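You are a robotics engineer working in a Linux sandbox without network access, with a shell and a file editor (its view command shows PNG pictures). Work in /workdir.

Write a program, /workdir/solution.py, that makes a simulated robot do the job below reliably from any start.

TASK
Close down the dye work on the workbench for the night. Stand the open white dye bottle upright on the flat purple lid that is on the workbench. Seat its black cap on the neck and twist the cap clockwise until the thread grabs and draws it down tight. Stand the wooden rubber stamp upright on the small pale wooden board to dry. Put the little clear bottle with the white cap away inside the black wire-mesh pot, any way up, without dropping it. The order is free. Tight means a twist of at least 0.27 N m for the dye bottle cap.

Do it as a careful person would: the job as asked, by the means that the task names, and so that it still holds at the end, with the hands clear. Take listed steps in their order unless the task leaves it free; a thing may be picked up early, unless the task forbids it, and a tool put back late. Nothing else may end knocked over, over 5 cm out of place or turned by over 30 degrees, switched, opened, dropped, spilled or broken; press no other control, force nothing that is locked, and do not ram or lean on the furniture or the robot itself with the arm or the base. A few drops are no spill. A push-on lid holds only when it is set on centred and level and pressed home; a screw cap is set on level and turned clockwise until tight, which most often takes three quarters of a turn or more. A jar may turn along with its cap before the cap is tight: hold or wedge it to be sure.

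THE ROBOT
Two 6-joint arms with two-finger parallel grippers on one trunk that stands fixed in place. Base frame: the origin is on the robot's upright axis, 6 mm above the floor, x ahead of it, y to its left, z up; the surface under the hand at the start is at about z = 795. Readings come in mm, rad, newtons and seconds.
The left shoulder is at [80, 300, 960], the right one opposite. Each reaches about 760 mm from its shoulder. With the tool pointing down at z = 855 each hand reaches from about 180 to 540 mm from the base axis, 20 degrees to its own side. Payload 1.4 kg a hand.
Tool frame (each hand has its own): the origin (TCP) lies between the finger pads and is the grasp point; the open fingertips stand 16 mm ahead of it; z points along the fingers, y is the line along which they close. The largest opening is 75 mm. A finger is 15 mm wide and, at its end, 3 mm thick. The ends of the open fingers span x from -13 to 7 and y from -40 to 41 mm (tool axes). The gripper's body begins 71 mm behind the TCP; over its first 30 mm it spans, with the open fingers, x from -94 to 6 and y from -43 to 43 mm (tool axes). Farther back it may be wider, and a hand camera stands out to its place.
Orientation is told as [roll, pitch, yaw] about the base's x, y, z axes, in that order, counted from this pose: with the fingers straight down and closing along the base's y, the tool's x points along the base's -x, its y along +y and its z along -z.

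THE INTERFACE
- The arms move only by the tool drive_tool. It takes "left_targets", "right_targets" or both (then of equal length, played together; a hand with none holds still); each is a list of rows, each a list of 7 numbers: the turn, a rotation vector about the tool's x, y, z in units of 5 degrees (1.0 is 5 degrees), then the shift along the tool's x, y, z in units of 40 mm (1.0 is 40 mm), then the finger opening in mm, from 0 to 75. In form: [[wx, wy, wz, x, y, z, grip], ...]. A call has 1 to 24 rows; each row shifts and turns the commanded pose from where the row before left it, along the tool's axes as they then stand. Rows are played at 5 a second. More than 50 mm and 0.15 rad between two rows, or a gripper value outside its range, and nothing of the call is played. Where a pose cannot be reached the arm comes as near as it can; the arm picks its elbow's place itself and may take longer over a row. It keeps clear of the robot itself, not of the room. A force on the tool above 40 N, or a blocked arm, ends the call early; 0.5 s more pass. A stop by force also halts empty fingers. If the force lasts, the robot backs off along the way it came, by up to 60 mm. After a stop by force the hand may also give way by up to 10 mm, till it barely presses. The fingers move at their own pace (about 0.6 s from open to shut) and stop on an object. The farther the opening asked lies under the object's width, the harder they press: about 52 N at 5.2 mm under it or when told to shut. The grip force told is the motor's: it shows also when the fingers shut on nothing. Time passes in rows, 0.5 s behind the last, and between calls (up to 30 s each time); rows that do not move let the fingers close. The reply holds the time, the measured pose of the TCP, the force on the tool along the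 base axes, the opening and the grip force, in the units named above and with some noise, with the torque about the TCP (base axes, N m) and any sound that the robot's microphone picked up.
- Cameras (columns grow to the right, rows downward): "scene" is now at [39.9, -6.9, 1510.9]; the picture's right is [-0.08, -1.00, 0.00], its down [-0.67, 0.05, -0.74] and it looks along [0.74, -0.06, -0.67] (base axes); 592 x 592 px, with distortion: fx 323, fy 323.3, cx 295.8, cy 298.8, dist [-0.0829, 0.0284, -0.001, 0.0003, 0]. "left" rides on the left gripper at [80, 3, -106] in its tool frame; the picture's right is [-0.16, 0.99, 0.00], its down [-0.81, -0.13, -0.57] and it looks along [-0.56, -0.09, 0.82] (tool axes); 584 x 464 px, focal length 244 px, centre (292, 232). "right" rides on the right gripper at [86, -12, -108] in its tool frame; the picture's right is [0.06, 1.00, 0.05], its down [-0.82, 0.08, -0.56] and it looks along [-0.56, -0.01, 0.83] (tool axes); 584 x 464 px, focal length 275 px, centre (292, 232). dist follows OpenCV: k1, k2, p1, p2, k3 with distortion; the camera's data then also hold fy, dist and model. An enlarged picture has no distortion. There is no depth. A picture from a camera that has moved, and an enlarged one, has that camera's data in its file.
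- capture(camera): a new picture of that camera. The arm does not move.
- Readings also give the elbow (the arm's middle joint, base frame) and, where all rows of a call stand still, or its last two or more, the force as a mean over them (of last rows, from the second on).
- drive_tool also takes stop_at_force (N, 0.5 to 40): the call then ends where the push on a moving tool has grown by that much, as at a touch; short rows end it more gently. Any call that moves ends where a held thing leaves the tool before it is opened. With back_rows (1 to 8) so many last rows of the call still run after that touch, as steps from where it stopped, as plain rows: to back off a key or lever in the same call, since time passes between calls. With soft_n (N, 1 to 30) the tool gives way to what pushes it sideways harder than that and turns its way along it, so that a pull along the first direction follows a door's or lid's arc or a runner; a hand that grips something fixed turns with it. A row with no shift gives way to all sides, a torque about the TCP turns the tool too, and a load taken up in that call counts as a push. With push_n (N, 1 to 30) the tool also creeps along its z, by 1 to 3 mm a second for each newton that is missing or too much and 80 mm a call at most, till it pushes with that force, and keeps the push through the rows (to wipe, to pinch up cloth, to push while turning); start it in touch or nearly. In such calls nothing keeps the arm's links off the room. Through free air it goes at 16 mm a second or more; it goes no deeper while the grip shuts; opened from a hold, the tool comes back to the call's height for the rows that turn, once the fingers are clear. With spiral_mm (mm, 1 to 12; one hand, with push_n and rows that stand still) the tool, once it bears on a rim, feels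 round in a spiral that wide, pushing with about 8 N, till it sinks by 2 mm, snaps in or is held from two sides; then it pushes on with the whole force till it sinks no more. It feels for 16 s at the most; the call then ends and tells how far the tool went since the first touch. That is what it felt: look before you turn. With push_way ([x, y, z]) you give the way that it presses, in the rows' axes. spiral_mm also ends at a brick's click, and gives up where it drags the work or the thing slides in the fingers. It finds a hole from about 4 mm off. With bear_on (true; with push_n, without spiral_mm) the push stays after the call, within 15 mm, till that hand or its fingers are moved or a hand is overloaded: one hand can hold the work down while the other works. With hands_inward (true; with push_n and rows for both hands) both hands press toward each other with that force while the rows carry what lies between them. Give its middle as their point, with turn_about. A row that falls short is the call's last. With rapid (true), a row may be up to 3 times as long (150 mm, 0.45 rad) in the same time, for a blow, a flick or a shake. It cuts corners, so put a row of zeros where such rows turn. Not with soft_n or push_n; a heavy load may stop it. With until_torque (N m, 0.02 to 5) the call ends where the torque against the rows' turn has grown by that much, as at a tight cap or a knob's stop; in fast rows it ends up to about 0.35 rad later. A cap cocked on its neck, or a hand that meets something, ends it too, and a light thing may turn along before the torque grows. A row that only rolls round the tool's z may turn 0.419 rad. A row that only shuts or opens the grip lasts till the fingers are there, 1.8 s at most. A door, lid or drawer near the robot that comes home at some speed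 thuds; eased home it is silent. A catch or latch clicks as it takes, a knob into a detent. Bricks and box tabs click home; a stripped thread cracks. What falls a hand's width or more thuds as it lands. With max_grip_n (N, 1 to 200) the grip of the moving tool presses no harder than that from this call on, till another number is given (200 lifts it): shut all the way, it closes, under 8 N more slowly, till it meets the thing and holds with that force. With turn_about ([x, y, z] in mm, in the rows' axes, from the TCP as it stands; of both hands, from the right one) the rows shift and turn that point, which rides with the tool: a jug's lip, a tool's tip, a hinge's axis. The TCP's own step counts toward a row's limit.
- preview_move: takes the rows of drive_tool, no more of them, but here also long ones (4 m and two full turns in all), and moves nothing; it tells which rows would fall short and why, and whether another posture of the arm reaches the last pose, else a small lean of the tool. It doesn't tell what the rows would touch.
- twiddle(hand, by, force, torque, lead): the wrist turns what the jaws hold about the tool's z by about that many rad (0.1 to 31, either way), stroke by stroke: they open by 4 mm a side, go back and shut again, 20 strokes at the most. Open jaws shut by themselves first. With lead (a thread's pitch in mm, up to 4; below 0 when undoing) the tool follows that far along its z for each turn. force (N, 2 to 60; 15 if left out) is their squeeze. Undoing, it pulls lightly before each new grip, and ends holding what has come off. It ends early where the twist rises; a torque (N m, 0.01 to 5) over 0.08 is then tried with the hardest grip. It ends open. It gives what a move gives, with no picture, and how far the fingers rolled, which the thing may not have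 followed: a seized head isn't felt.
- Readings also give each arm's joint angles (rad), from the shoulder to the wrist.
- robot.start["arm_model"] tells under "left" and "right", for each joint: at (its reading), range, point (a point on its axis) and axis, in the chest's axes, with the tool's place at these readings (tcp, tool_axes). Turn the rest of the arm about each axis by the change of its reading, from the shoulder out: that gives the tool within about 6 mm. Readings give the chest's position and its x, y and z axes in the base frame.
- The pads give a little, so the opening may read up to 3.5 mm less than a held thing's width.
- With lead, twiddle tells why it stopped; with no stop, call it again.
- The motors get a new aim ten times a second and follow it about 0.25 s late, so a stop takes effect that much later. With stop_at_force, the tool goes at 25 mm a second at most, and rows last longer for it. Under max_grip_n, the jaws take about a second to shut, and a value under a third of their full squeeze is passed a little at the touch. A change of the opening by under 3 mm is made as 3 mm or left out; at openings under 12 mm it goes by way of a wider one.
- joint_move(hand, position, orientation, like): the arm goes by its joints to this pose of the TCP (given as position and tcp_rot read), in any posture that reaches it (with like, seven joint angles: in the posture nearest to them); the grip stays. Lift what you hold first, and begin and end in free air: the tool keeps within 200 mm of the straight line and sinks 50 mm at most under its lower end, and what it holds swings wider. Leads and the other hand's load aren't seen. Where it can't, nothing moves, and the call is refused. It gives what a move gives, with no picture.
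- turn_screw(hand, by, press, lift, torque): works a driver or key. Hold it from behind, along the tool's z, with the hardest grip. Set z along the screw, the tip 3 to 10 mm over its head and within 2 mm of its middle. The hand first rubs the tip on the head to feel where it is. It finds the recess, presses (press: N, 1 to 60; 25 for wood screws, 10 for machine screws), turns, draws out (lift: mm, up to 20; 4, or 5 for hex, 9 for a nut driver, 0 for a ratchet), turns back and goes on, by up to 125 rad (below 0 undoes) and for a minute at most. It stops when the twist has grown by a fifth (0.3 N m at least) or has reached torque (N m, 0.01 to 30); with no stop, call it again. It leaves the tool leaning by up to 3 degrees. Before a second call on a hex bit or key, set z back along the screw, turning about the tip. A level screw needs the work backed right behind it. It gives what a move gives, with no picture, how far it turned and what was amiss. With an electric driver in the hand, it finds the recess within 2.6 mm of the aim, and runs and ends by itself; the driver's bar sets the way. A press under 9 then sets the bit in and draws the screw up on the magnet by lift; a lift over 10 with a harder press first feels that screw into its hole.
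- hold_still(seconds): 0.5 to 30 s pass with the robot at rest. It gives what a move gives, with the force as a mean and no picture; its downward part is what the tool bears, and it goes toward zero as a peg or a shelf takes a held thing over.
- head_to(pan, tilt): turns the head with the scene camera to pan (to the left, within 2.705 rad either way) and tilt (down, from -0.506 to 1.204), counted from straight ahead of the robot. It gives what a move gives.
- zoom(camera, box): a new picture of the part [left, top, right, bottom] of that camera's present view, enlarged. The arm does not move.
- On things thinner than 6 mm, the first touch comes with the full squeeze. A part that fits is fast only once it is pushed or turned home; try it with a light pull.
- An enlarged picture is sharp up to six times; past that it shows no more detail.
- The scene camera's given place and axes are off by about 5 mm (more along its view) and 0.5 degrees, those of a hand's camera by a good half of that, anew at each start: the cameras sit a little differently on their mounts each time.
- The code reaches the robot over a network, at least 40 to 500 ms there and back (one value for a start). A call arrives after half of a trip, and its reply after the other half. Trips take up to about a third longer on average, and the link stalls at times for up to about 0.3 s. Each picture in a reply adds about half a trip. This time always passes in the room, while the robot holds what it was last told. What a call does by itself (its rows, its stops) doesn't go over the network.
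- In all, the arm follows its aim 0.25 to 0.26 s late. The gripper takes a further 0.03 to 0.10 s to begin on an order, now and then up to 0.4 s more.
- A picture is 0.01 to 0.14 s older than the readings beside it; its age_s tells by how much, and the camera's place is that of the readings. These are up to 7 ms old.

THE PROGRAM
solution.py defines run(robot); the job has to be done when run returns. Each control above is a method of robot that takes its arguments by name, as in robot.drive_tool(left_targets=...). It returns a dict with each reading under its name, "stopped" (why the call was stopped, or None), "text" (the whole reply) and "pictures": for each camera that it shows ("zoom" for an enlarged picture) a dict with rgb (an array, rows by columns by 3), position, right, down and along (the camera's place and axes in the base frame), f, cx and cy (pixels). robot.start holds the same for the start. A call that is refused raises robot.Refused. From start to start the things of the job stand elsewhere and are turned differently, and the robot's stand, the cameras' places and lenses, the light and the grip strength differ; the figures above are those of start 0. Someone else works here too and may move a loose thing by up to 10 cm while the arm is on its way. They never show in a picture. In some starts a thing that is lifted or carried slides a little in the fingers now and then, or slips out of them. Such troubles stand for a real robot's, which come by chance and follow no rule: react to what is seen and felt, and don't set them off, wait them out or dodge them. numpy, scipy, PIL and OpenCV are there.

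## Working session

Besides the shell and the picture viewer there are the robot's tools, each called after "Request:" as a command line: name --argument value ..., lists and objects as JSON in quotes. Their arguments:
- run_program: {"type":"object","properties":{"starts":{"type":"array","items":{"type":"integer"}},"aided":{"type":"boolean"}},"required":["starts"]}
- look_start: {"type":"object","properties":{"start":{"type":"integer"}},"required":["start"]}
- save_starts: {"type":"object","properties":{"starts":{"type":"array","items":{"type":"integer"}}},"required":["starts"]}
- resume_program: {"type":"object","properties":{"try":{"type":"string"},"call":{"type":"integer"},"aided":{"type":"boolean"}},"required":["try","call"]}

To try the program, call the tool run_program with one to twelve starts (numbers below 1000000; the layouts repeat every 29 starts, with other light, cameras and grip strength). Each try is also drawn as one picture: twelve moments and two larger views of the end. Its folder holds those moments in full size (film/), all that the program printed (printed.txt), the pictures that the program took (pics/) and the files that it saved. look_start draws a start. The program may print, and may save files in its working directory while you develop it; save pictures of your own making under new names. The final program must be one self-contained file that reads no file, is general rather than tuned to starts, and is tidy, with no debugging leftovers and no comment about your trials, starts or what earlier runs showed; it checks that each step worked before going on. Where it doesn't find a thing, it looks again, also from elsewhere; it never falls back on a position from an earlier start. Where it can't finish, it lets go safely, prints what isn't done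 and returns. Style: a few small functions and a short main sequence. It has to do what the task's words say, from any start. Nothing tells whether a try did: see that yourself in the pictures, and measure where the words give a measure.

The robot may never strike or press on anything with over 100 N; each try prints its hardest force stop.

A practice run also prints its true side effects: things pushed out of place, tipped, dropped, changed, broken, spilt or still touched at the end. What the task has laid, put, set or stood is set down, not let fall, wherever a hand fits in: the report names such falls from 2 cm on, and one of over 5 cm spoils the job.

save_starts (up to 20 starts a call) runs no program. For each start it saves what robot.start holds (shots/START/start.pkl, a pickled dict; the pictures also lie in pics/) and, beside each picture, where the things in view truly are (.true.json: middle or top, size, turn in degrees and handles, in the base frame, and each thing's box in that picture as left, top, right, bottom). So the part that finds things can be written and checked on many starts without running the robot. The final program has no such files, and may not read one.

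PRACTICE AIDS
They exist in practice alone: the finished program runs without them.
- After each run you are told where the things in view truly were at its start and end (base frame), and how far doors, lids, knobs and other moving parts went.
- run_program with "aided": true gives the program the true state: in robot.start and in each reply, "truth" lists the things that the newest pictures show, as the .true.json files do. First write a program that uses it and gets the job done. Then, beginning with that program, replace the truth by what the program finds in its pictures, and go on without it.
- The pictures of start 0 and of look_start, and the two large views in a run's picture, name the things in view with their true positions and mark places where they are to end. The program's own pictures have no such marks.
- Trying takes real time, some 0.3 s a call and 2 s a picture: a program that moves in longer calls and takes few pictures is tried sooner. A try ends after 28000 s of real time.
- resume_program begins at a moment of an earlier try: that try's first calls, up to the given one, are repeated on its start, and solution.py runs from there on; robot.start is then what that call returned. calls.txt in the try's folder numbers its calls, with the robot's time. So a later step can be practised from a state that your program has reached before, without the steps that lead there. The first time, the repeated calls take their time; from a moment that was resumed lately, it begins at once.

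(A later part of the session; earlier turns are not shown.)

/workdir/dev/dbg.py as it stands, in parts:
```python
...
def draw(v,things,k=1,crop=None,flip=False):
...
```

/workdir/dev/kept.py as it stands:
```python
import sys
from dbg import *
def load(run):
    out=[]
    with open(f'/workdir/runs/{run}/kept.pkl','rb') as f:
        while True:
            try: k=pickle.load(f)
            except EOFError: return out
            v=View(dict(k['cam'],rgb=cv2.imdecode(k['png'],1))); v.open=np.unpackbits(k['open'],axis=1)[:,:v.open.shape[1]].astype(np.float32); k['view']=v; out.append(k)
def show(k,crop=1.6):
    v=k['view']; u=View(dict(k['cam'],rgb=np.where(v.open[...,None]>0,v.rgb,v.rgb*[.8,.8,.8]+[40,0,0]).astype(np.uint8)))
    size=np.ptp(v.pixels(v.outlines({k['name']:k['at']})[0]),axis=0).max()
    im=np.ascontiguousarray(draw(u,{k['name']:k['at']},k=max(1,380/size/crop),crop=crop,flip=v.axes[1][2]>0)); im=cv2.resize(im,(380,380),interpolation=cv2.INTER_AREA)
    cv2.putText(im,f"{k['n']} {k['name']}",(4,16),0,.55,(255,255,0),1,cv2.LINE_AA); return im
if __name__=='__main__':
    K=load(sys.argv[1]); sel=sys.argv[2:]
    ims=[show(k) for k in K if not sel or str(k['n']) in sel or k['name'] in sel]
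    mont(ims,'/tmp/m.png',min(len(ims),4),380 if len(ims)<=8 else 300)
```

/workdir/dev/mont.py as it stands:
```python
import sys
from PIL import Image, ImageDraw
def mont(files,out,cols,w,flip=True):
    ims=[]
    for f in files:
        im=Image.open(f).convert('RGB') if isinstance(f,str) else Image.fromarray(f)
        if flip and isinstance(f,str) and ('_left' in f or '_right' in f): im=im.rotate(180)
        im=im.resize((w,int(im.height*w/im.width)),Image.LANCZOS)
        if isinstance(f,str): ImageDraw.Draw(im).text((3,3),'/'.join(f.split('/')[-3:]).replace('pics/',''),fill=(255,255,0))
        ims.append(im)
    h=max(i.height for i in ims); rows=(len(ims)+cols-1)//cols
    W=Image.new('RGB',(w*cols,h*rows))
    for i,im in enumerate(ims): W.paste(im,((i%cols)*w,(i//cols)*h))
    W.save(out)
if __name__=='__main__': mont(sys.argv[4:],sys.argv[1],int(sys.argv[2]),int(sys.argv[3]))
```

Request:
run_program --starts '[138,140,132,129,130,131,118,141]'

```text
start 138: the program ran to its end; ended at 1099 s after 548 calls; force stops 2, the hardest at 52 N; side effects: dye bottle/cap tipped; picture: runs/028_start138/film.png
truly, at the start (base frame, mm): small bottle middle [549.0, -290.0, 881.0], turned -131.0 degrees; pen pot middle [82.0, -777.0, 856.0], turned 119.0 degrees; roller box lid middle [363.0, -529.0, 817.0], turned 57.0 degrees; rubber stamp middle [385.0, -352.0, 846.0], turned -148.0 degrees; test board middle [484.0, -392.0, 811.0], turned -171.0 degrees; bottle cap middle [549.0, -290.0, 952.0], turned -131.0 degrees; 19 mm leather strap middle [456.0, -573.0, 808.0], its own corners [[346.0, -643.0, 808.0], [127.0, -865.0, 808.0], [809.0, -310.0, 808.0], [537.0, -488.0, 808.0]], 100% lying open; dye roller middle [671.0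, 509.0, 828.0], turned to -0.0 degrees (shut 0.0, open 360.0); roller box middle [656.0, 527.0, 823.0], turned -52.0 degrees; 19 mm leather strap middle [487.0, -587.0, 808.0], its own corners [[356.0, -673.0, 808.0], [157.0, -879.0, 808.0], [840.0, -324.0, 808.0], [828.0, -309.0, 808.0]], 100% lying open; roller box flap middle [647.0, 550.0, 837.0], turned to -0.0 degrees (shut 0.0, open 115.0); 19 mm leather strap middle [518.0, -601.0, 808.0], its own corners [[366.0, -703.0, 808.0], [187.0, -892.0, 808.0], [869.0, -336.0, 808.0], [857.0, -322.0, 808.0]], 100% lying open; 19 mm leather strap middle [638.0, 601.0, 708.0], its own corners [[538.0, 727.0, 495.0], [523.0, 715.0, 495.0], [731.0, 481.0, 492.0], [746.0, 494.0, 492.0]], 45% lying open
truly, at the end (base frame, mm): small bottle middle [82.0, -787.0, 885.0], turned 146.0 degrees; pen pot middle [82.0, -777.0, 856.0], turned 119.0 degrees; dye bottle middle [576.0, -170.0, 878.0], turned 165.0 degrees; roller box lid middle [363.0, -529.0, 817.0], turned 57.0 degrees; rubber stamp middle [487.0, -398.0, 855.0], turned -83.0 degrees; test board middle [484.0, -392.0, 811.0], turned -171.0 degrees; dye bottle cap middle [601.0, -128.0, 814.0], turned -73.0 degrees
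truly, parts that move: dye roller turns from 0 (shut) to 360 (open) degrees: -0 at the start, -0 to -0 on the way, -0 at the end; roller box flap turns from 0 (shut) to 115 (open) degrees: -0 at the start, -0 to -0 on the way, -0 at the end; peg jaw turns from 0 (shut) to 27 (open) degrees: -0 at the start, -0 to -0 on the way, -0 at the end; peg jaw turns from 0 (shut) to 27 (open) degrees: -0 at the start, -0 to -0 on the way, -0 at the end; peg jaw turns from 0 (shut) to 27 (open) degrees: -0 at the start, -0 to -0 on the way, -0 at the end; desk fan vanes turns from 0 (shut) to 180 (open) degrees: 0 at the start, 0 to 0 on the way, 0 at the end; peg jaw turns from 0 (shut) to 27 (open) degrees: -0 at the start, -0 to -0 on the way, -0 at the end; desk fan speed dial turns from 0 (shut) to 120 (open) degrees: 0 at the start, 0 to 0 on the way, 0 at the end
Setback: the right arm was stopped: out of reach
Setback: the right arm was stopped: out of reach
Setback: the right arm was stopped: stopped in row 6 (right hand): the force on the tool passed its limit at 40 N (the readings are from after the stop); the commanded pose is now the measured one
Setback: the fingers missed the cap
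Setback: the cap or the dye bottle is not where it should be
Setback: the right arm was stopped: out of reach
Setback: the cap or the dye bottle is not where it should be
Setback: the right arm was stopped: out of reach
Setback: the cap is no longer where it was
Not done: the cap on the dye
Not done: the dye on the lid

start 140: the program ran to its end; ended at 673 s after 404 calls; force stops 0; side effects: none; picture: runs/028_start140/film.png
truly, at the start (base frame, mm): small bottle middle [706.0, 211.0, 868.0], turned 55.0 degrees; pen pot middle [653.0, -382.0, 843.0], turned -104.0 degrees; dye bottle middle [710.0, -181.0, 865.0], turned -23.0 degrees; roller box lid middle [582.0, -73.0, 804.0], turned -30.0 degrees; rubber stamp middle [642.0, 139.0, 833.0], turned 17.0 degrees; test board middle [727.0, 30.0, 798.0], turned 14.0 degrees; dye bottle cap middle [586.0, -189.0, 801.0], turned -52.0 degrees; bottle cap middle [706.0, 211.0, 939.0], turned 55.0 degrees
truly, at the end (base frame, mm): small bottle middle [659.0, -383.0, 872.0], turned 6.0 degrees; pen pot middle [653.0, -382.0, 843.0], turned -104.0 degrees; dye bottle middle [584.0, -71.0, 885.0], turned -11.0 degrees; roller box lid middle [582.0, -73.0, 804.0], turned -30.0 degrees; rubber stamp middle [724.0, 31.0, 842.0], turned -31.0 degrees; test board middle [727.0, 30.0, 798.0], turned 14.0 degrees; dye bottle cap middle [584.0, -71.0, 951.0], turned 49.0 degrees
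truly, parts that move: dye roller turns from 0 (shut) to 360 (open) degrees: -0 at the start, -0 to -0 on the way, -0 at the end; roller box flap turns from 0 (shut) to 115 (open) degrees: -0 at the start, -0 to -0 on the way, -0 at the end; peg jaw turns from 0 (shut) to 27 (open) degrees: -0 at the start, -0 to -0 on the way, -0 at the end; desk fan vanes turns from 0 (shut) to 180 (open) degrees: 0 at the start, 0 to 0 on the way, 0 at the end

start 132: the program ran to its end; ended at 713 s after 346 calls; force stops 0; side effects: none; picture: runs/028_start132/film.png
truly, at the start (base frame, mm): small bottle middle [738.0, 210.0, 875.0], turned 113.0 degrees; pen pot middle [553.0, -314.0, 850.0], turned 13.0 degrees; dye bottle middle [673.0, -314.0, 872.0], turned 0.0 degrees; roller box lid middle [652.0, -144.0, 811.0], turned 78.0 degrees; rubber stamp middle [562.0, 71.0, 840.0], turned -114.0 degrees; test board middle [655.0, 50.0, 805.0], turned 27.0 degrees; dye bottle cap middle [575.0, -236.0, 808.0], turned 13.0 degrees; bottle cap middle [738.0, 210.0, 946.0], turned 113.0 degrees
truly, at the end (base frame, mm): small bottle middle [553.0, -316.0, 879.0], turned 62.0 degrees; pen pot middle [553.0, -314.0, 850.0], turned 13.0 degrees; dye bottle middle [653.0, -148.0, 892.0], turned -71.0 degrees; roller box lid middle [652.0, -144.0, 811.0], turned 78.0 degrees; rubber stamp middle [654.0, 50.0, 849.0], turned -76.0 degrees; test board middle [655.0, 50.0, 805.0], turned 27.0 degrees; bottle cap middle [553.0, -316.0, 950.0], turned 62.0 degrees; dye bottle cap middle [653.0, -148.0, 958.0], turned -139.0 degrees
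truly, parts that move: roller box flap turns from 0 (shut) to 115 (open) degrees: -0 at the start, -0 to -0 on the way, -0 at the end; dye roller turns from 0 (shut) to 360 (open) degrees: -0 at the start, -0 to -0 on the way, -0 at the end; peg jaw turns from 0 (shut) to 27 (open) degrees: -0 at the start, -0 to -0 on the way, -0 at the end; peg jaw turns from 0 (shut) to 27 (open) degrees: -0 at the start, -0 to -0 on the way, -0 at the end; peg jaw turns from 0 (shut) to 27 (open) degrees: -0 at the start, -0 to -0 on the way, -0 at the end

start 129: the program ran to its end; ended at 506 s after 301 calls; force stops 0; side effects: none; picture: runs/028_start129/film.png
truly, at the start (base frame, mm): small bottle middle [690.0, -204.0, 875.0], turned -134.0 degrees; pen pot middle [244.0, -738.0, 850.0], turned -175.0 degrees; roller box lid middle [511.0, -364.0, 811.0], turned -35.0 degrees; rubber stamp middle [599.0, -167.0, 840.0], turned 144.0 degrees; test board middle [664.0, -318.0, 805.0], turned 29.0 degrees; bottle cap middle [690.0, -204.0, 946.0], turned -134.0 degrees; 19 mm leather strap middle [616.0, -509.0, 802.0], its own corners [[518.0, -595.0, 802.0], [336.0, -848.0, 802.0], [925.0, -195.0, 802.0], [684.0, -412.0, 802.0]], 100% lying open; 19 mm leather strap middle [649.0, -518.0, 802.0], its own corners [[533.0, -623.0, 802.0], [368.0, -856.0, 802.0], [957.0, -203.0, 802.0], [943.0, -191.0, 802.0]], 100% lying open; 19 mm leather strap middle [682.0, -527.0, 802.0], its own corners [[548.0, -651.0, 802.0], [400.0, -865.0, 802.0], [989.0, -211.0, 802.0], [974.0, -199.0, 802.0]], 100% lying open; dye roller middle [663.0, 594.0, 822.0], turned to -0.0 degrees (shut 0.0, open 360.0); roller box middle [645.0, 609.0, 817.0], turned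 -43.0 degrees; roller box flap middle [633.0, 631.0, 831.0], turned to -0.0 degrees (shut 0.0, open 115.0)
truly, at the end (base frame, mm): small bottle middle [245.0, -743.0, 879.0], turned 151.0 degrees; pen pot middle [244.0, -738.0, 850.0], turned -175.0 degrees; dye bottle middle [511.0, -367.0, 892.0], turned 120.0 degrees; roller box lid middle [511.0, -364.0, 811.0], turned -35.0 degrees; rubber stamp middle [665.0, -316.0, 849.0], turned 117.0 degrees; test board middle [664.0, -318.0, 805.0], turned 29.0 degrees; dye bottle cap middle [511.0, -367.0, 958.0], turned 112.0 degrees
truly, parts that move: dye roller turns from 0 (shut) to 360 (open) degrees: -0 at the start, -0 to -0 on the way, -0 at the end; roller box flap turns from 0 (shut) to 115 (open) degrees: -0 at the start, -0 to -0 on the way, -0 at the end; peg jaw turns from 0 (shut) to 27 (open) degrees: -0 at the start, -0 to -0 on the way, -0 at the end; peg jaw turns from 0 (shut) to 27 (open) degrees: -0 at the start, -0 to -0 on the way, -0 at the end; peg jaw turns from 0 (shut) to 27 (open) degrees: -0 at the start, -0 to -0 on the way, -0 at the end; desk fan vanes turns from 0 (shut) to 180 (open) degrees: 0 at the start, 0 to 0 on the way, 0 at the end; desk fan speed dial turns from 0 (shut) to 120 (open) degrees: 0 at the start, 0 to 0 on the way, 0 at the end

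start 130: the program ran to its end; ended at 521 s after 323 calls; force stops 0; side effects: none; picture: runs/028_start130/film.png
truly, at the start (base frame, mm): small bottle middle [626.0, -239.0, 875.0], turned 44.0 degrees; pen pot middle [341.0, -718.0, 849.0], turned -128.0 degrees; dye bottle middle [470.0, -597.0, 871.0], turned -160.0 degrees; roller box lid middle [490.0, -451.0, 810.0], turned 42.0 degrees; rubber stamp middle [739.0, -163.0, 839.0], turned -97.0 degrees; test board middle [670.0, -329.0, 805.0], turned -63.0 degrees; bottle cap middle [626.0, -239.0, 946.0], turned 44.0 degrees; 19 mm leather strap middle [624.0, -506.0, 801.0], its own corners [[527.0, -595.0, 801.0], [351.0, -852.0, 801.0], [925.0, -185.0, 801.0], [689.0, -408.0, 801.0]], 100% lying open; 19 mm leather strap middle [657.0, -515.0, 801.0], its own corners [[543.0, -622.0, 801.0], [383.0, -860.0, 801.0], [958.0, -193.0, 801.0], [943.0, -181.0, 801.0]], 100% lying open; 19 mm leather strap middle [689.0, -523.0, 801.0], its own corners [[558.0, -650.0, 801.0], [416.0, -867.0, 801.0], [989.0, -200.0, 801.0], [974.0, -188.0, 801.0]], 100% lying open; dye roller middle [645.0, 597.0, 821.0], turned to -0.0 degrees (shut 0.0, open 360.0); roller box middle [627.0, 612.0, 816.0], turned -42.0 degrees; roller box flap middle [614.0, 633.0, 831.0], turned to -0.0 degrees (shut 0.0, open 115.0); dye roller middle [729.0, -595.0, 821.0], turned to -0.0 degrees (shut 0.0, open 360.0)
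truly, at the end (base frame, mm): small bottle middle [351.0, -729.0, 879.0], turned -17.0 degrees; pen pot middle [342.0, -719.0, 849.0], turned -128.0 degrees; dye bottle middle [490.0, -452.0, 891.0], turned -149.0 degrees; roller box lid middle [490.0, -451.0, 810.0], turned 42.0 degrees; rubber stamp middle [677.0, -334.0, 848.0], turned -22.0 degrees; test board middle [670.0, -329.0, 805.0], turned -63.0 degrees; dye bottle cap middle [490.0, -452.0, 958.0], turned 119.0 degrees
truly, parts that move: dye roller turns from 0 (shut) to 360 (open) degrees: -0 at the start, -0 to -0 on the way, -0 at the end; roller box flap turns from 0 (shut) to 115 (open) degrees: -0 at the start, -0 to -0 on the way, -0 at the end; dye roller turns from 0 (shut) to 360 (open) degrees: -0 at the start, -0 to -0 on the way, -0 at the end; dye roller turns from 0 (shut) to 360 (open) degrees: -0 at the start, -0 to -0 on the way, -0 at the end; peg jaw turns from 0 (shut) to 27 (open) degrees: -0 at the start, -0 to -0 on the way, -0 at the end; peg jaw turns from 0 (shut) to 27 (open) degrees: -0 at the start, -0 to -0 on the way, -0 at the end; desk fan vanes turns from 0 (shut) to 180 (open) degrees: 0 at the start, 0 to 0 on the way, 0 at the end

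start 131: the program ran to its end; ended at 781 s after 446 calls; force stops 0; side effects: none; picture: runs/028_start131/film.png
truly, at the start (base frame, mm): small bottle middle [651.0, 419.0, 878.0], turned -64.0 degrees; pen pot middle [716.0, -208.0, 852.0], turned 11.0 degrees; dye bottle middle [612.0, -171.0, 874.0], turned 39.0 degrees; roller box lid middle [586.0, 111.0, 813.0], turned -122.0 degrees; rubber stamp middle [676.0, 323.0, 842.0], turned -173.0 degrees; test board middle [700.0, 229.0, 808.0], turned 3.0 degrees; bottle cap middle [651.0, 419.0, 949.0], turned -64.0 degrees; dye bottle cap middle [692.0, -36.0, 811.0], turned 16.0 degrees
truly, at the end (base frame, mm): small bottle middle [711.0, -208.0, 882.0], turned -125.0 degrees; pen pot middle [716.0, -208.0, 852.0], turned 11.0 degrees; dye bottle middle [584.0, 120.0, 894.0], turned 78.0 degrees; roller box lid middle [586.0, 111.0, 813.0], turned -121.0 degrees; rubber stamp middle [701.0, 236.0, 851.0], turned 112.0 degrees; test board middle [700.0, 229.0, 808.0], turned 3.0 degrees; dye bottle cap middle [584.0, 120.0, 961.0], turned 175.0 degrees
truly, parts that move: roller box flap turns from 0 (shut) to 115 (open) degrees: -0 at the start, -0 to -0 on the way, -0 at the end; dye roller turns from 0 (shut) to 360 (open) degrees: -0 at the start, -0 to -0 on the way, -0 at the end; peg jaw turns from 0 (shut) to 27 (open) degrees: -0 at the start, -0 to -0 on the way, -0 at the end; peg jaw turns from 0 (shut) to 27 (open) degrees: -0 at the start, -0 to -0 on the way, -0 at the end; peg jaw turns from 0 (shut) to 27 (open) degrees: -0 at the start, -0 to -0 on the way, -0 at the end; desk fan vanes turns from 0 (shut) to 180 (open) degrees: 0 at the start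, 0 to 0 on the way, 0 at the end
Setback: the cap does not go onto the neck

start 118: the program ran to its end; ended at 605 s after 324 calls; force stops 0; side effects: none; picture: runs/028_start118/film.png
truly, at the start (base frame, mm): small bottle middle [673.0, 337.0, 877.0], turned 84.0 degrees; pen pot middle [530.0, -359.0, 851.0], turned 57.0 degrees; dye bottle middle [592.0, -220.0, 873.0], turned -129.0 degrees; roller box lid middle [671.0, -52.0, 812.0], turned 2.0 degrees; rubber stamp middle [594.0, 217.0, 841.0], turned 47.0 degrees; test board middle [648.0, 97.0, 807.0], turned 49.0 degrees; bottle cap middle [673.0, 337.0, 948.0], turned 84.0 degrees; dye bottle cap middle [659.0, -170.0, 810.0], turned -26.0 degrees
truly, at the end (base frame, mm): small bottle middle [541.0, -358.0, 881.0], turned 10.0 degrees; pen pot middle [530.0, -359.0, 851.0], turned 57.0 degrees; dye bottle middle [670.0, -52.0, 893.0], turned -97.0 degrees; roller box lid middle [671.0, -52.0, 812.0], turned 2.0 degrees; rubber stamp middle [650.0, 111.0, 850.0], turned -23.0 degrees; test board middle [648.0, 97.0, 807.0], turned 49.0 degrees; bottle cap middle [541.0, -358.0, 952.0], turned 10.0 degrees; dye bottle cap middle [670.0, -52.0, 960.0], turned 103.0 degrees
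truly, parts that move: roller box flap turns from 0 (shut) to 115 (open) degrees: -0 at the start, -0 to -0 on the way, -0 at the end; dye roller turns from 0 (shut) to 360 (open) degrees: -0 at the start, -0 to -0 on the way, -0 at the end; peg jaw turns from 0 (shut) to 27 (open) degrees: -0 at the start, -0 to -0 on the way, -0 at the end; peg jaw turns from 0 (shut) to 27 (open) degrees: -0 at the start, -0 to -0 on the way, -0 at the end; peg jaw turns from 0 (shut) to 27 (open) degrees: -0 at the start, -0 to -0 on the way, -0 at the end; peg jaw turns from 0 (shut) to 27 (open) degrees: -0 at the start, -0 to -0 on the way, -0 at the end

start 141: the program ran to its end; ended at 993 s after 544 calls; force stops 0; side effects: small bottle/cap was dropped, not set down; picture: runs/028_start141/film.png
truly, at the start (base frame, mm): small bottle middle [650.0, 118.0, 869.0], turned -101.0 degrees; pen pot middle [577.0, -500.0, 844.0], turned 8.0 degrees; dye bottle middle [559.0, -360.0, 866.0], turned -1.0 degrees; roller box lid middle [572.0, -128.0, 805.0], turned 170.0 degrees; rubber stamp middle [647.0, 216.0, 834.0], turned 33.0 degrees; test board middle [641.0, 47.0, 799.0], turned 88.0 degrees; dye bottle cap middle [626.0, -268.0, 802.0], turned 15.0 degrees; bottle cap middle [650.0, 118.0, 940.0], turned -101.0 degrees
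truly, at the end (base frame, mm): pen pot middle [578.0, -500.0, 844.0], turned 8.0 degrees; dye bottle middle [573.0, -128.0, 886.0], turned 26.0 degrees; roller box lid middle [572.0, -128.0, 805.0], turned 170.0 degrees; rubber stamp middle [640.0, 39.0, 843.0], turned 85.0 degrees; test board middle [641.0, 46.0, 799.0], turned 87.0 degrees; dye bottle cap middle [573.0, -128.0, 953.0], turned 124.0 degrees
truly, parts that move: peg jaw turns from 0 (shut) to 27 (open) degrees: -0 at the start, -0 to -0 on the way, -0 at the end; peg jaw turns from 0 (shut) to 27 (open) degrees: -0 at the start, -0 to -0 on the way, -0 at the end; roller box flap turns from 0 (shut) to 115 (open) degrees: -0 at the start, -0 to -0 on the way, -0 at the end; dye roller turns from 0 (shut) to 360 (open) degrees: -0 at the start, -0 to -0 on the way, -0 at the end; peg jaw turns from 0 (shut) to 27 (open) degrees: -0 at the start, -0 to -0 on the way, -0 at the end; desk fan vanes turns from 0 (shut) to 180 (open) degrees: 0 at the start, 0 to 0 on the way, 0 at the end
Setback: the clear does not come to rest at the right height
Setback: the clear does not come to rest at the right height
Setback: the clear does not come to rest at the right height
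Setback: the clear is not to be seen
Setback: the clear is not to be seen
Setback: the clear is not to be seen
Setback: the clear is not to be seen
Setback: the clear is not to be seen
Not done: the clear on the pot
```

```bash
cd /workdir/dev; awk '/CHECKPOINT cap2/{f=1} f{print} /SETBACK/{if(f && ++n==4) exit}' ../runs/028_start138/log.txt | grep -v "miss \|find\|zoom\|capture\| l n\|travel left\|survey\| n0 " | sed 's/  */ /g; s/\[ /[/g; s/\.[0-9]\([], ]\)/\1/g; s/,//g; s/ T \[[^]]*\]//; s/right hand out of reach approached as far as the arm can//' | cut -c1-250 | head -60
```

```text
CHECKPOINT cap2 124
spots 1.93 [562. -183 804] 2.18 52.93
PLAN cap 2.18 [178 -553 821] [-95 47. ]
travel right 6.83 [184. -488. 883.]
 #125 t271 r n24 [251 -446 882] [4 -47 -79] F [1 1 -2. ] g 64 0 
 #126 t273 r n5 [200 -485 868] [3 -43. -100] F [-1 2 -1] g 64 0 
sight cap 0.86 [-16 -9 7] shift [-0 11. 3]
 #128 t275 r n6 [183 -533 852] [6. -43 -102] F [1. 1 2] g 64 0 
 #129 t277 r n3 [181 -532 848] [5 -43. -102] F [0 0 1. ] g 64 0 
sight cap 0.82 [6 5 -4] shift [-6 5 7]
 #131 t279 r n6 [183 -555 816] [4 -43. -102] F [0 1 -1] g 64 0 ['stops so far: 1 the hardest at 40 N' 'stopped in row 6 (right hand): the force on the tool passed its limit at 40 N (the readings are from after the stop); the commanded pose is now the
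SETBACK the right arm was stopped: stopped in row 6 (right hand): the force on the tool passed its limit at 40 N (the readings are from after the stop); the commanded pose is now the measured one
 #135 t282 r n1 [183 -555 816] [4 -43 -102] F [-0 -0 0] g 64 0 ['stops so far: 1 the hardest at 40 N']
 #136 t283 r n4 [184 -556 817. ] [5 -43 -102] F [0 0 0] g 75 0 {'max_grip_n': 200} ['stops so far: 1 the hardest at 40 N']
 #137 t286 r n9 [187 -487 874] [4 -42 -101] F [-1 -2. -2. ] g 75 0 ['stops so far: 1 the hardest at 40 N']
travel right 6.81 [234. -93. 965.]
 #138 t292 r n24 [282 -155 948] [11 -64 15] F [1. -1 0] g 75 0 ['stops so far: 1 the hardest at 40 N']
 #139 t294 r n5 [237 -96 960] [14 -67 35] F [1. -1 1] g 75 0 ['stops so far: 1 the hardest at 40 N']
CHECKPOINT cap3 143
cal left 0.63 [1 3 -3] [0 19 -18]
travel right 4 [353. -428. 1045.]
 #148 t316 r n17 [358 -433 1036. ] [2 -31 -28] F [-0 0 0] g 75 0 ['stops so far: 1 the hardest at 40 N']
cal right 0.63 [-0 -4 -6] [-10. 2 12. ]
travel right 3 [234. -93. 965.]
 #150 t321 r n17 [245 -96 955. ] [13 -66 34] F [1 0. 0] g 75 0 ['stops so far: 1 the hardest at 40 N']
spots 1.71 [562. -183 804] 1.89 52.91
PLAN cap 1.89 [178 -553 821] [-95 47. ]
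travel right 7.04 [184. -488. 883.]
 #152 t329 r n24 [245 -449 882] [5 -46 -81] F [1 1 0] g 64 0 ['stops so far: 1 the hardest at 40 N']
 #153 t331 r n5 [192 -487 867] [4 -42 -102] F [-2 2. -1] g 64 0 ['stops so far: 1 the hardest at 40 N']
sight cap 0.85 [-8 -9 9] shift [-1 11 2]
 #155 t333 r n5 [185. -533. 852] [5 -41 -104] F [-0 1 0] g 64 0 ['stops so far: 1 the hardest at 40 N']
 #156 t335 r n3 [185 -533 850] [5 -41 -103] F [0 1 2] g 64 0 ['stops so far: 1 the hardest at 40 N']
sight cap 0.82 [4. 4 -4] shift [-5 6 6]
 #158 t337 r n6 [182 -556 816] [4 -41 -102] F [0 9 11. ] g 63 0 ['stops so far: 1 the hardest at 40 N']
 #159 t339 r n3 [182 -556 816] [4. -41 -102] F [-2 13 16] g 63 0 ['stops so far: 1 the hardest at 40 N']
 #160 t340 r n3 [182 -556 814] [3 -41 -102] F [-1 20 23] g 63 0 ['stops so far: 1 the hardest at 40 N']
 #161 t342 r n3 [182 -556 814] [3 -41 -102] F [0. 21 24] g 63 0 ['stops so far: 1 the hardest at 40 N']
 #162 t343 r n3 [182 -556 814. ] [3 -41 -102] F [0 23 27] g 63 0 ['stops so far: 1 the hardest at 40 N']
 #163 t344 r n4 [180 -556 816] [2 -41 -102] F [-0 1 4. ] g 59 0 {'max_grip_n': 30} ['stops so far: 2 the hardest at 52 N' 'stopped in row 1 (right hand): the force on the tool passed its limit at 52 N (the readings are from after the stop); the comma
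SETBACK the fingers missed the cap
 #167 t348 r n1 [181 -557 815] [3 -41 -102] F [-0 1. 3. ] g 32 26 ['stops so far: 2 the hardest at 52 N']
 #168 t350 r n4 [183. -558 816] [4 -41 -103. ] F [1 1 1] g 64 0 {'max_grip_n': 200} ['stops so far: 2 the hardest at 52 N']
 #169 t352 r n9 [184. -491 873. ] [4 -41 -102] F [-0 -1. 0] g 64 0 ['stops so far: 2 the hardest at 52 N']
travel right 6.82 [234. -93. 965.]
 #170 t358 r n24 [268 -147 950] [12 -63 17] F [0 -0 2] g 64 0 ['stops so far: 2 the hardest at 52 N']
 #171 t360 r n4 [234 -102 961. ] [14 -67. 33. ] F [0 0 -0] g 64 0 ['stops so far: 2 the hardest at 52 N']
CHECKPOINT clear1 175
cal left 0.63 [1 3 -3] [0 19 -18]
travel right 4 [353. -428. 1045.]
 #180 t381 r n18 [358 -433 1035] [2 -30 -30] F [-2 2 -3] g 64 0 ['stops so far: 2 the hardest at 52 N']
cal right 0.63 [-0 -4 -6] [-9 2 12. ]
travel right 3 [234. -93. 965.]
 #182 t387 r n17 [241 -95 955] [12 -66 35] F [2. -0 1] g 64 0 ['stops so far: 2 the hardest at 52 N']
PLAN clear pot 0.12 right [549 -282 949] [-3 53. ] [85 -774 953] [-86 53. ]
travel right 8 [224. -90. 1011.] [76. -600. 1011.] [82. -706. 1011.]
 #184 t394 r n24 [195 -567 996. ] [5 -49 -73. ] F [1 2 -2] g 64 0 ['stops so far: 2 the hardest at 52 N']
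 #185 t397 r n9 [90 -703 996] [4 -44 -94] F [-0 4 -1] g 64 0 ['stops so far: 2 the hardest at 52 N']
sight pot 0.69 [10 -11 0] shift [-20. 13 11]
travel right 5.69 [71. -690. 1008.] [459. -278. 1008.] [478. -277. 1004.]
```

```bash
cd /workdir/dev; ./lg 028_start141 "PLAN|SETBACK|sight|cal |lowered|displ|survey" 200 | sed 's/lid.*pot/pot/; s/dye\[[^]]*\]//' | awk '/PLAN stamp/,/survey/; /PLAN clear/{f=1} f{print} /not to be seen/{exit}'; ./lg 028_start131 "OFFSET" 36 | sed 's/OFFSET//; s/ t.*//' | tr '\n' ';'
```

```text
PLAN stamp board 27.55 left [632.7 224.8 858.6] [-13.5 71. ] [627. 55.8 867.6] [36.7 71. ]
sight stamp 0.66 [3.5 -0.4 0.3] shift [-18.2 7.3 5.7]
sight stamp 0.75 [-0.4 -3. 0.9] shift [-17.8 10.3 4.9]
displ board 0.0 0.0 [0. 0. 0.]
lowered -1.21
survey False pot[566. -492.1 0. ] stamp[626.8 49.1 9. ]  clear[635.1 126. 0. ] cap[614. -260.3 0. ]
PLAN clear pot 0.42 right [635.2 126.1 941.6] [36.5 71. ] [566. -492.1 945.6] [-20.8 71. ]
sight pot 0.78 [4.2 -12.3 -2.8] shift [-8.6 16.5 -20.9]
sight clear 0.6 [-7.1 16.6 6.2] shift [-1.5 -0.1 -27.1]
sight clear 0.62 [0.1 0.7 0.2] shift [-1.6 -0.8 -27.4]
displ clear 0.35 0.38 [7.4 -9.9 0. ]
displ pot 0.88 0.76 [-0.6 0.3 0. ]
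lowered 92.34
SETBACK the clear does not come to rest at the right height
survey True pot[566.2 -492.2 0. ] stamp[626.9 49.1 9. ]  clear[644.8 113.4 0. ]
cal left 0.62 [-1.8 -0.7 -1.2] [-14.7 6.9 2.7]
cal right 0.61 [-0.8 4.8 2.3] [-14.8 -1.9 -15.4]
PLAN clear pot 0.6 right [644.8 113.4 941.6] [35.3 74. ] [566.2 -492.2 945.6] [-20.8 74. ]
sight pot 0.79 [-4.5 -16.2 5.3] shift [-10.3 14.3 -20.7]
sight clear 0.65 [-10.2 14. 7. ] shift [-0.1 0.3 -27.7]
sight clear 0.62 [1.1 1. 0.2] shift [-1.2 -0.7 -27.9]
displ clear 0.33 0.35 [8.3 -3.9 0. ]
displ pot 0.88 0.75 [-0.6 0.2 0. ]
lowered 94.96
SETBACK the clear does not come to rest at the right height
survey True pot[566.2 -492.4 0. ] stamp[626.8 48.6 9. ]  clear[652.8 106.5 0. ]
cal left 0.61 [-1.8 -0.7 -1.2] [-14.6 6.8 2.8]
cal right 0.6 [-0.7 4.8 2.2] [-14.7 -1.1 -15.6]
PLAN clear pot 0.66 right [652.8 106.5 941.6] [34.4 74. ] [566.2 -492.4 945.6] [-20.8 74. ]
sight pot 0.77 [-4.8 -15.8 5.6] shift [-9.9 14.7 -21.1]
sight clear 0.59 [-10.3 13.9 6.5] shift [0.4 0.8 -27.6]
sight clear 0.62 [0.9 1. 0.1] shift [-0.4 -0.2 -27.7]
displ clear 0.32 0.32 [10.2 -11.4 0. ]
displ pot 0.87 0.76 [-0.5 0.3 0. ]
lowered 90.61
SETBACK the clear does not come to rest at the right height
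survey True pot[566.2 -492.5 0. ] stamp[625.9 47.3 9. ] 
cal left 0.64 [-1.7 -0.7 -1.2] [-14.1 7. 2.2]
cal left 0.65 [-1.9 -0.5 -1.5] [-15.3 7.5 3.4]
cal right 0.65 [-0.6 4.8 2.2] [-14.9 0.1 -15.3]
cal right 0.66 [-0.2 5. 2.2] [-14.2 -1.5 -14.6]
SETBACK the clear is not to be seen
 0.85 0.68 [-1.1 2. 23.5]; 0.82 0.69 [0.2 2.9 4.7]; 0.86 0.68 [0.6 -0.4 -0.2]; 0.83 0.69 [0.8 -0.1 -0.2]; 0.83 0.7 [0.7 -0.3 -0.2]; 0.83 0.7 [0.7 -0.2 -0.2]; 0.84 0.7 [0.9 0.1 -0.2]; 0.84 0.7 [0.8 0. -0.2]; 0.84 0.69 [0.8 0. -0.2]; 0.85 0.68 [0.9 0.2 -0.2]; 0.86 0.68 [1. 0.4 -0.2]; 0.86 0.7 [0. -0.4 -0.3]; 0.86 0.7 [-0.2 -0.7 -0.2]; 0.86 0.69 [-0.1 -0.5 -0.3]; 0.86 0.69 [-0.1 -0.4 -0.3]; 0.87 0.69 [-0.2 -0.7 -0.2]; 0.87 0.53 [1.2 2.6 0.1]; 0.88 0.67 [-0.1 -0.3 -0.2]; 0.76 0.65 [-3.5 -2.8 20.1]; 0.72 0.68 [-1.2 0.6 7.6]; 0.7 0.62 [2.8 3.6 -0. ]; 0.82 0.68 [-0.7 0.3 -9. ];
```

```bash
cd /workdir/dev; ls ../runs/028_start138/pics | grep "scene.png" | tr '\n' ' '; ls ../runs/028_start141/pics | grep "scene.png" | tr '\n' ' '; python3 - <<'E'
import glob
from PIL import Image
import numpy as np
from mont import mont
def trio(run,k,box):
    s=sorted(glob.glob(f'../runs/{run}/pics/*_scene.png'))[k]; n=int(s.split('/')[-1][:3])
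    r=[f for f in sorted(glob.glob(f'../runs/{run}/pics/*_right.png')) if int(f.split('/')[-1][:3])<=n][-1]
    return [np.array(Image.open(s).convert('RGB').crop(box)),r]
mont(trio('028_start138',3,(170,260,490,530))+trio('028_start141',1,(300,230,560,440))+trio('028_start131',1,(180,230,500,490)),'/tmp/m.png',2,520)
E
./lg 028_start138 "out of reach|PLAN" 330 | sed 's/ F \[.*right hand out of reach approached as far as the arm can//' | grep -v SETB
```

```text
000_scene.png 023_scene.png 047_scene.png 162_scene.png 197_scene.png 358_scene.png 407_scene.png 463_scene.png 511_scene.png 584_scene.png 000_scene.png 299_scene.png 379_scene.png 458_scene.png 503_scene.png 525_scene.png 547_scene.png 569_scene.png 591_scene.png  #14 t45.9 r n11 [363.7 -332.1 955.6] [2.4 -34.7 93.3]: row 2 (row 2: joint 4 6 at its end (1 is at the shoulder); short by 9.0 mm and 0.035 rad)']
 #33 t86.4 r n13 [310.6 -324.2 971.7] [2.3 -35.5 90.8]: row 3 (row 3: joint 4 6 at its end (1 is at the shoulder); short by 21.0 mm and 0.07 rad)']
PLAN stamp board 0.65 right [386.6 -345.7 866.5] [-26. 50.] [486.2 -386.1 875.5] [18.6 50. ]
PLAN dye None 0.64 right [252.8 -659.5 889.5] [-61.8 50. ] [562. -183.8 889.5] [1. 50.]
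PLAN cap 2.18 [178.4 -553.1 821.5] [-95.3 47. ]
PLAN cap 1.89 [178.3 -553.1 821.5] [-95.4 47. ]
PLAN clear pot 0.12 right [549.4 -282.2 949.5] [-3.9 53. ] [85.7 -774.7 953.5] [-86.9 53. ]
PLAN stamp board 0.11 right [491.7 -402.2 875.5] [-19.3 53. ] [486.2 -386.1 875.5] [0.6 53. ]
PLAN cap 1.67 [170. -555.3 821.5] [-24.1 50. ]
 #361 t744.2 r n13 [393.8 -354.7 953.6] [2.9 -30.1 93.3]: row 4 (row 4: joint 4 at its end (1 is at the shoulder); short by 17.0 mm and 0.07 rad)' 'stops so far: 2 the hardest at 52 N']
PLAN cap 1.84 [166.7 -572.2 821.5] [-26.1 50. ]
 #461 t942.9 r n12 [351.4 -341.4 972.4] [3.1 -30.5 90. ]: row 4 (row 4: joint 4 at its end (1 is at the shoulder); short by 25.0 mm and 0.07 rad)' 'stops so far: 2 the hardest at 52 N']
PLAN cap 2.02 [165.4 -579.1 821.5] [-32.9 50. ]
 #513 t1044.5 r n3 [611.3 -141.5 973.8] [4.4 -45.9 58.3]: row 2 (row 2: the arm can't take that pose from this posture; short by 3.0 mm and 0.017 rad)" 'stops so far: 2 the hardest at 52 N']
 #515 t1046.7 r n3 [610.7 -141.4 971.5] [4.9 -45.6 58. ]: row 2 (row 2: the arm can't take that pose from this posture; short by 7.0 mm and 0.0 rad)" 'stops so far: 2 the hardest at 52 N']
 #516 t1047.9 r n3 [610.4 -141.7 969.6] [5.2 -45.4 57.7]: row 2 (row 2: the arm can't take that pose from this posture; short by 7.0 mm and 0.0 rad)" 'stops so far: 2 the hardest at 52 N']
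```

View /tmp/m.png

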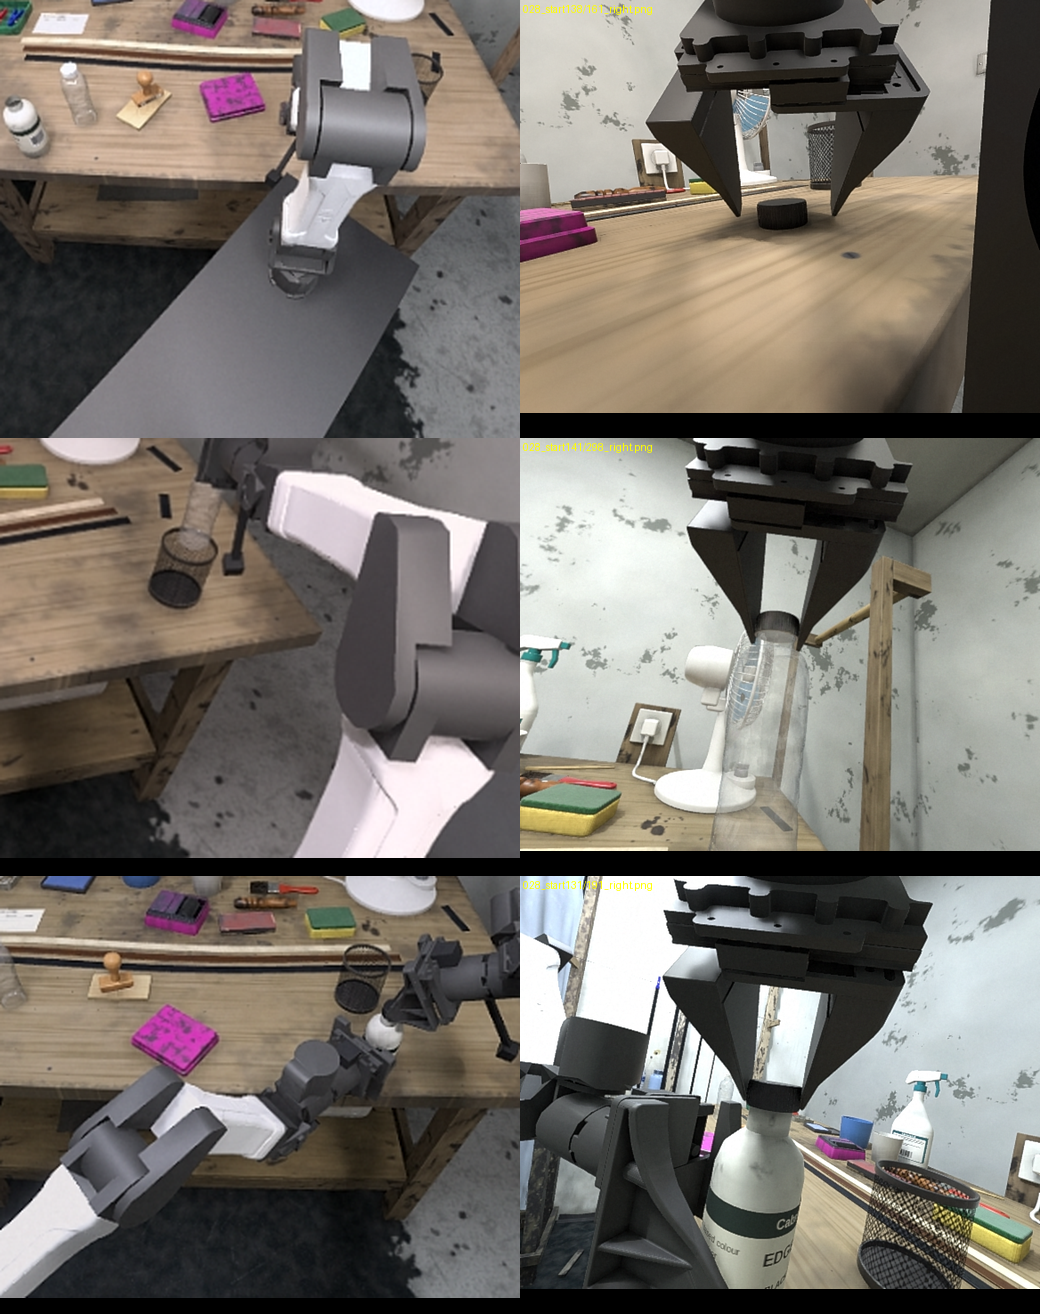

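```bash
cd /workdir/dev; awk '/CHECKPOINT cap4/{f=1} f{print}' ../runs/028_start138/log.txt | grep -E "PLAN|SETBACK|sight|OFFSET|cal |survey" | sed 's/  */ /g; s/\[ /[/g; s/lid.*dye\[/dye[/' | cut -c1-120; python3 - <<'E'
from kept import *
ims=[]
K=load('028_start141'); P=[(a,b) for a,b in zip(K,K[1:]) if a['n']==b['n'] and b['name']=='pot']
a,b=P[0]; ims.append(np.ascontiguousarray(draw(a['view'],{'clear':a['at'],'pot':b['at']})))
ims.append(show([k for k in K if k['name']=='pot'][0],2.2))
for run,sel in (('028_start131',(1,12)),('028_start138',(0,-1))):
    K=load(run); P=[(a,b) for a,b in zip(K,K[1:]) if a['n']==b['n'] and b['name']=='neck']
    for i in sel:
        a,b=P[i]; im=np.ascontiguousarray(draw(a['view'],{'cap':a['at'],'neck':b['at']},flip=True)); cv2.putText(im,run[-3:]+' '+str(a['n']),(4,20),0,.7,(255,255,0),1,cv2.LINE_AA); ims.append(im)
mont(ims,'/tmp/m.png',3,430)
E
```

```text
PLAN cap 1.67 [170. -555.3 821.5] [-24.1 50. ]
sight cap 0.86 [12.1 18.2 13.1] shift [-27.7 -11.9 2.1]
sight cap 0.84 [-4. -1.1 -4.8] shift [-23.7 -10.8 6.9]
sight dye 0.67 [-4.5 8.6 8.7] shift [5.3 11.3 -27.5]
sight dye 0.59 [-7.2 7.6 3.9] shift [12.5 3.6 -31.4]
OFFSET 0.63 0.38 [1.8 11.8 11.1] true False yaw 65.07 corr [-5.1 -13.5 5. ]
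OFFSET 0.66 0.31 [-0.7 7.1 5.4] true False yaw 64.56 corr [-0.3 -9. 1.2]
OFFSET 0.62 0.3 [-10.3 -5. -5.5] true False yaw 64.54 corr [10.2 5.6 11.1]
SETBACK the cap or the dye bottle is not where it should be
survey False dye[570.2 -171.1 0. ] clear[85.7 -785.1 4. ] cap[170.3 -574. 0. ]
cal left 0.63 [1.6 3.6 -3.7] [-0.1 19.7 -16.4]
cal right 0.37 [-0.7 -4.8 -6.1] [0. 0. 0.]
SETBACK the right arm was stopped: out of reach
survey False dye[570.2 -171.1 0. ] clear[85.7 -785.1 4. ] cap[170.3 -574. 0. ]
cal left 0.63 [1.5 3.4 -3.4] [0.1 20.8 -18.1]
cal right 0.43 [-1.5 -4.5 -6. ] [-12.4 -2.4 10.6]
PLAN cap 1.84 [166.7 -572.2 821.5] [-26.1 50. ]
sight cap 0.86 [16.5 10.2 8. ] shift [-28.9 -12.5 2.6]
sight cap 0.83 [-4.8 -2.3 -5.4] shift [-24.1 -10.3 8. ]
sight dye 0.65 [-4.6 9.3 9.6] shift [4.7 11.5 -27.7]
sight dye 0.6 [-8.1 7.7 4.4] shift [12.8 3.8 -32.1]
OFFSET 0.7 0.38 [0.7 8.8 12.3] true False yaw 65.42 corr [-4.9 -10.8 4.1]
OFFSET 0.7 0.22 [0.4 8.2 4.4] true False yaw 65.4 corr [-1. -9.1 1.5]
SETBACK the cap or the dye bottle is not where it should be
survey False dye[574.2 -166.1 0. ] clear[85.7 -785.1 4. ] cap[168.8 -581.3 0. ]
cal left 0.62 [1.6 3.6 -3.7] [-0.8 19.7 -15.7]
cal right 0.39 [-1.5 -4.5 -6. ] [0. 0. 0.]
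SETBACK the right arm was stopped: out of reach
survey False dye[574.2 -166.1 0. ] clear[85.7 -785. 4. ] cap[168.8 -581.3 0. ]
cal left 0.62 [1.6 3.4 -3.5] [0.3 20.9 -17.5]
cal right 0.43 [-1.5 -4.6 -5.9] [-12.3 -1.8 10.6]
PLAN cap 2.02 [165.4 -579.1 821.5] [-32.9 50. ]
sight cap 0.86 [16.6 8.3 5.8] shift [-28.9 -10.1 4.8]
sight cap 0.84 [-5.5 -1.4 -3.6] shift [-23.3 -8.7 8.4]
sight dye 0.65 [-4.5 9.5 10.1] shift [4.8 11.4 -27.6]
sight dye 0.59 [-7.6 7.9 4. ] shift [12.5 3.5 -31.6]
OFFSET 0.67 0.3 [-14.7 -18.4 6.2] true False yaw 65.97 corr [12. 14.1 10.7]
OFFSET 0.71 0.37 [-6.7 1.4 -5.4] true False yaw 66.57 corr [6.1 0.9 10.3]
OFFSET 0.71 0.36 [-1.9 -2.6 -33.6] true False yaw 66.93 corr [2.2 3.3 -8.7]
sight cap 0.27 [0.4 -2.4 -2.8] shift [-44. -24.5 -1.1]
SETBACK the cap is no longer where it was
survey False dye[577.3 -162.8 0. ] clear[85.7 -785. 4. ] cap[601.1 -120.4 0. ]
```

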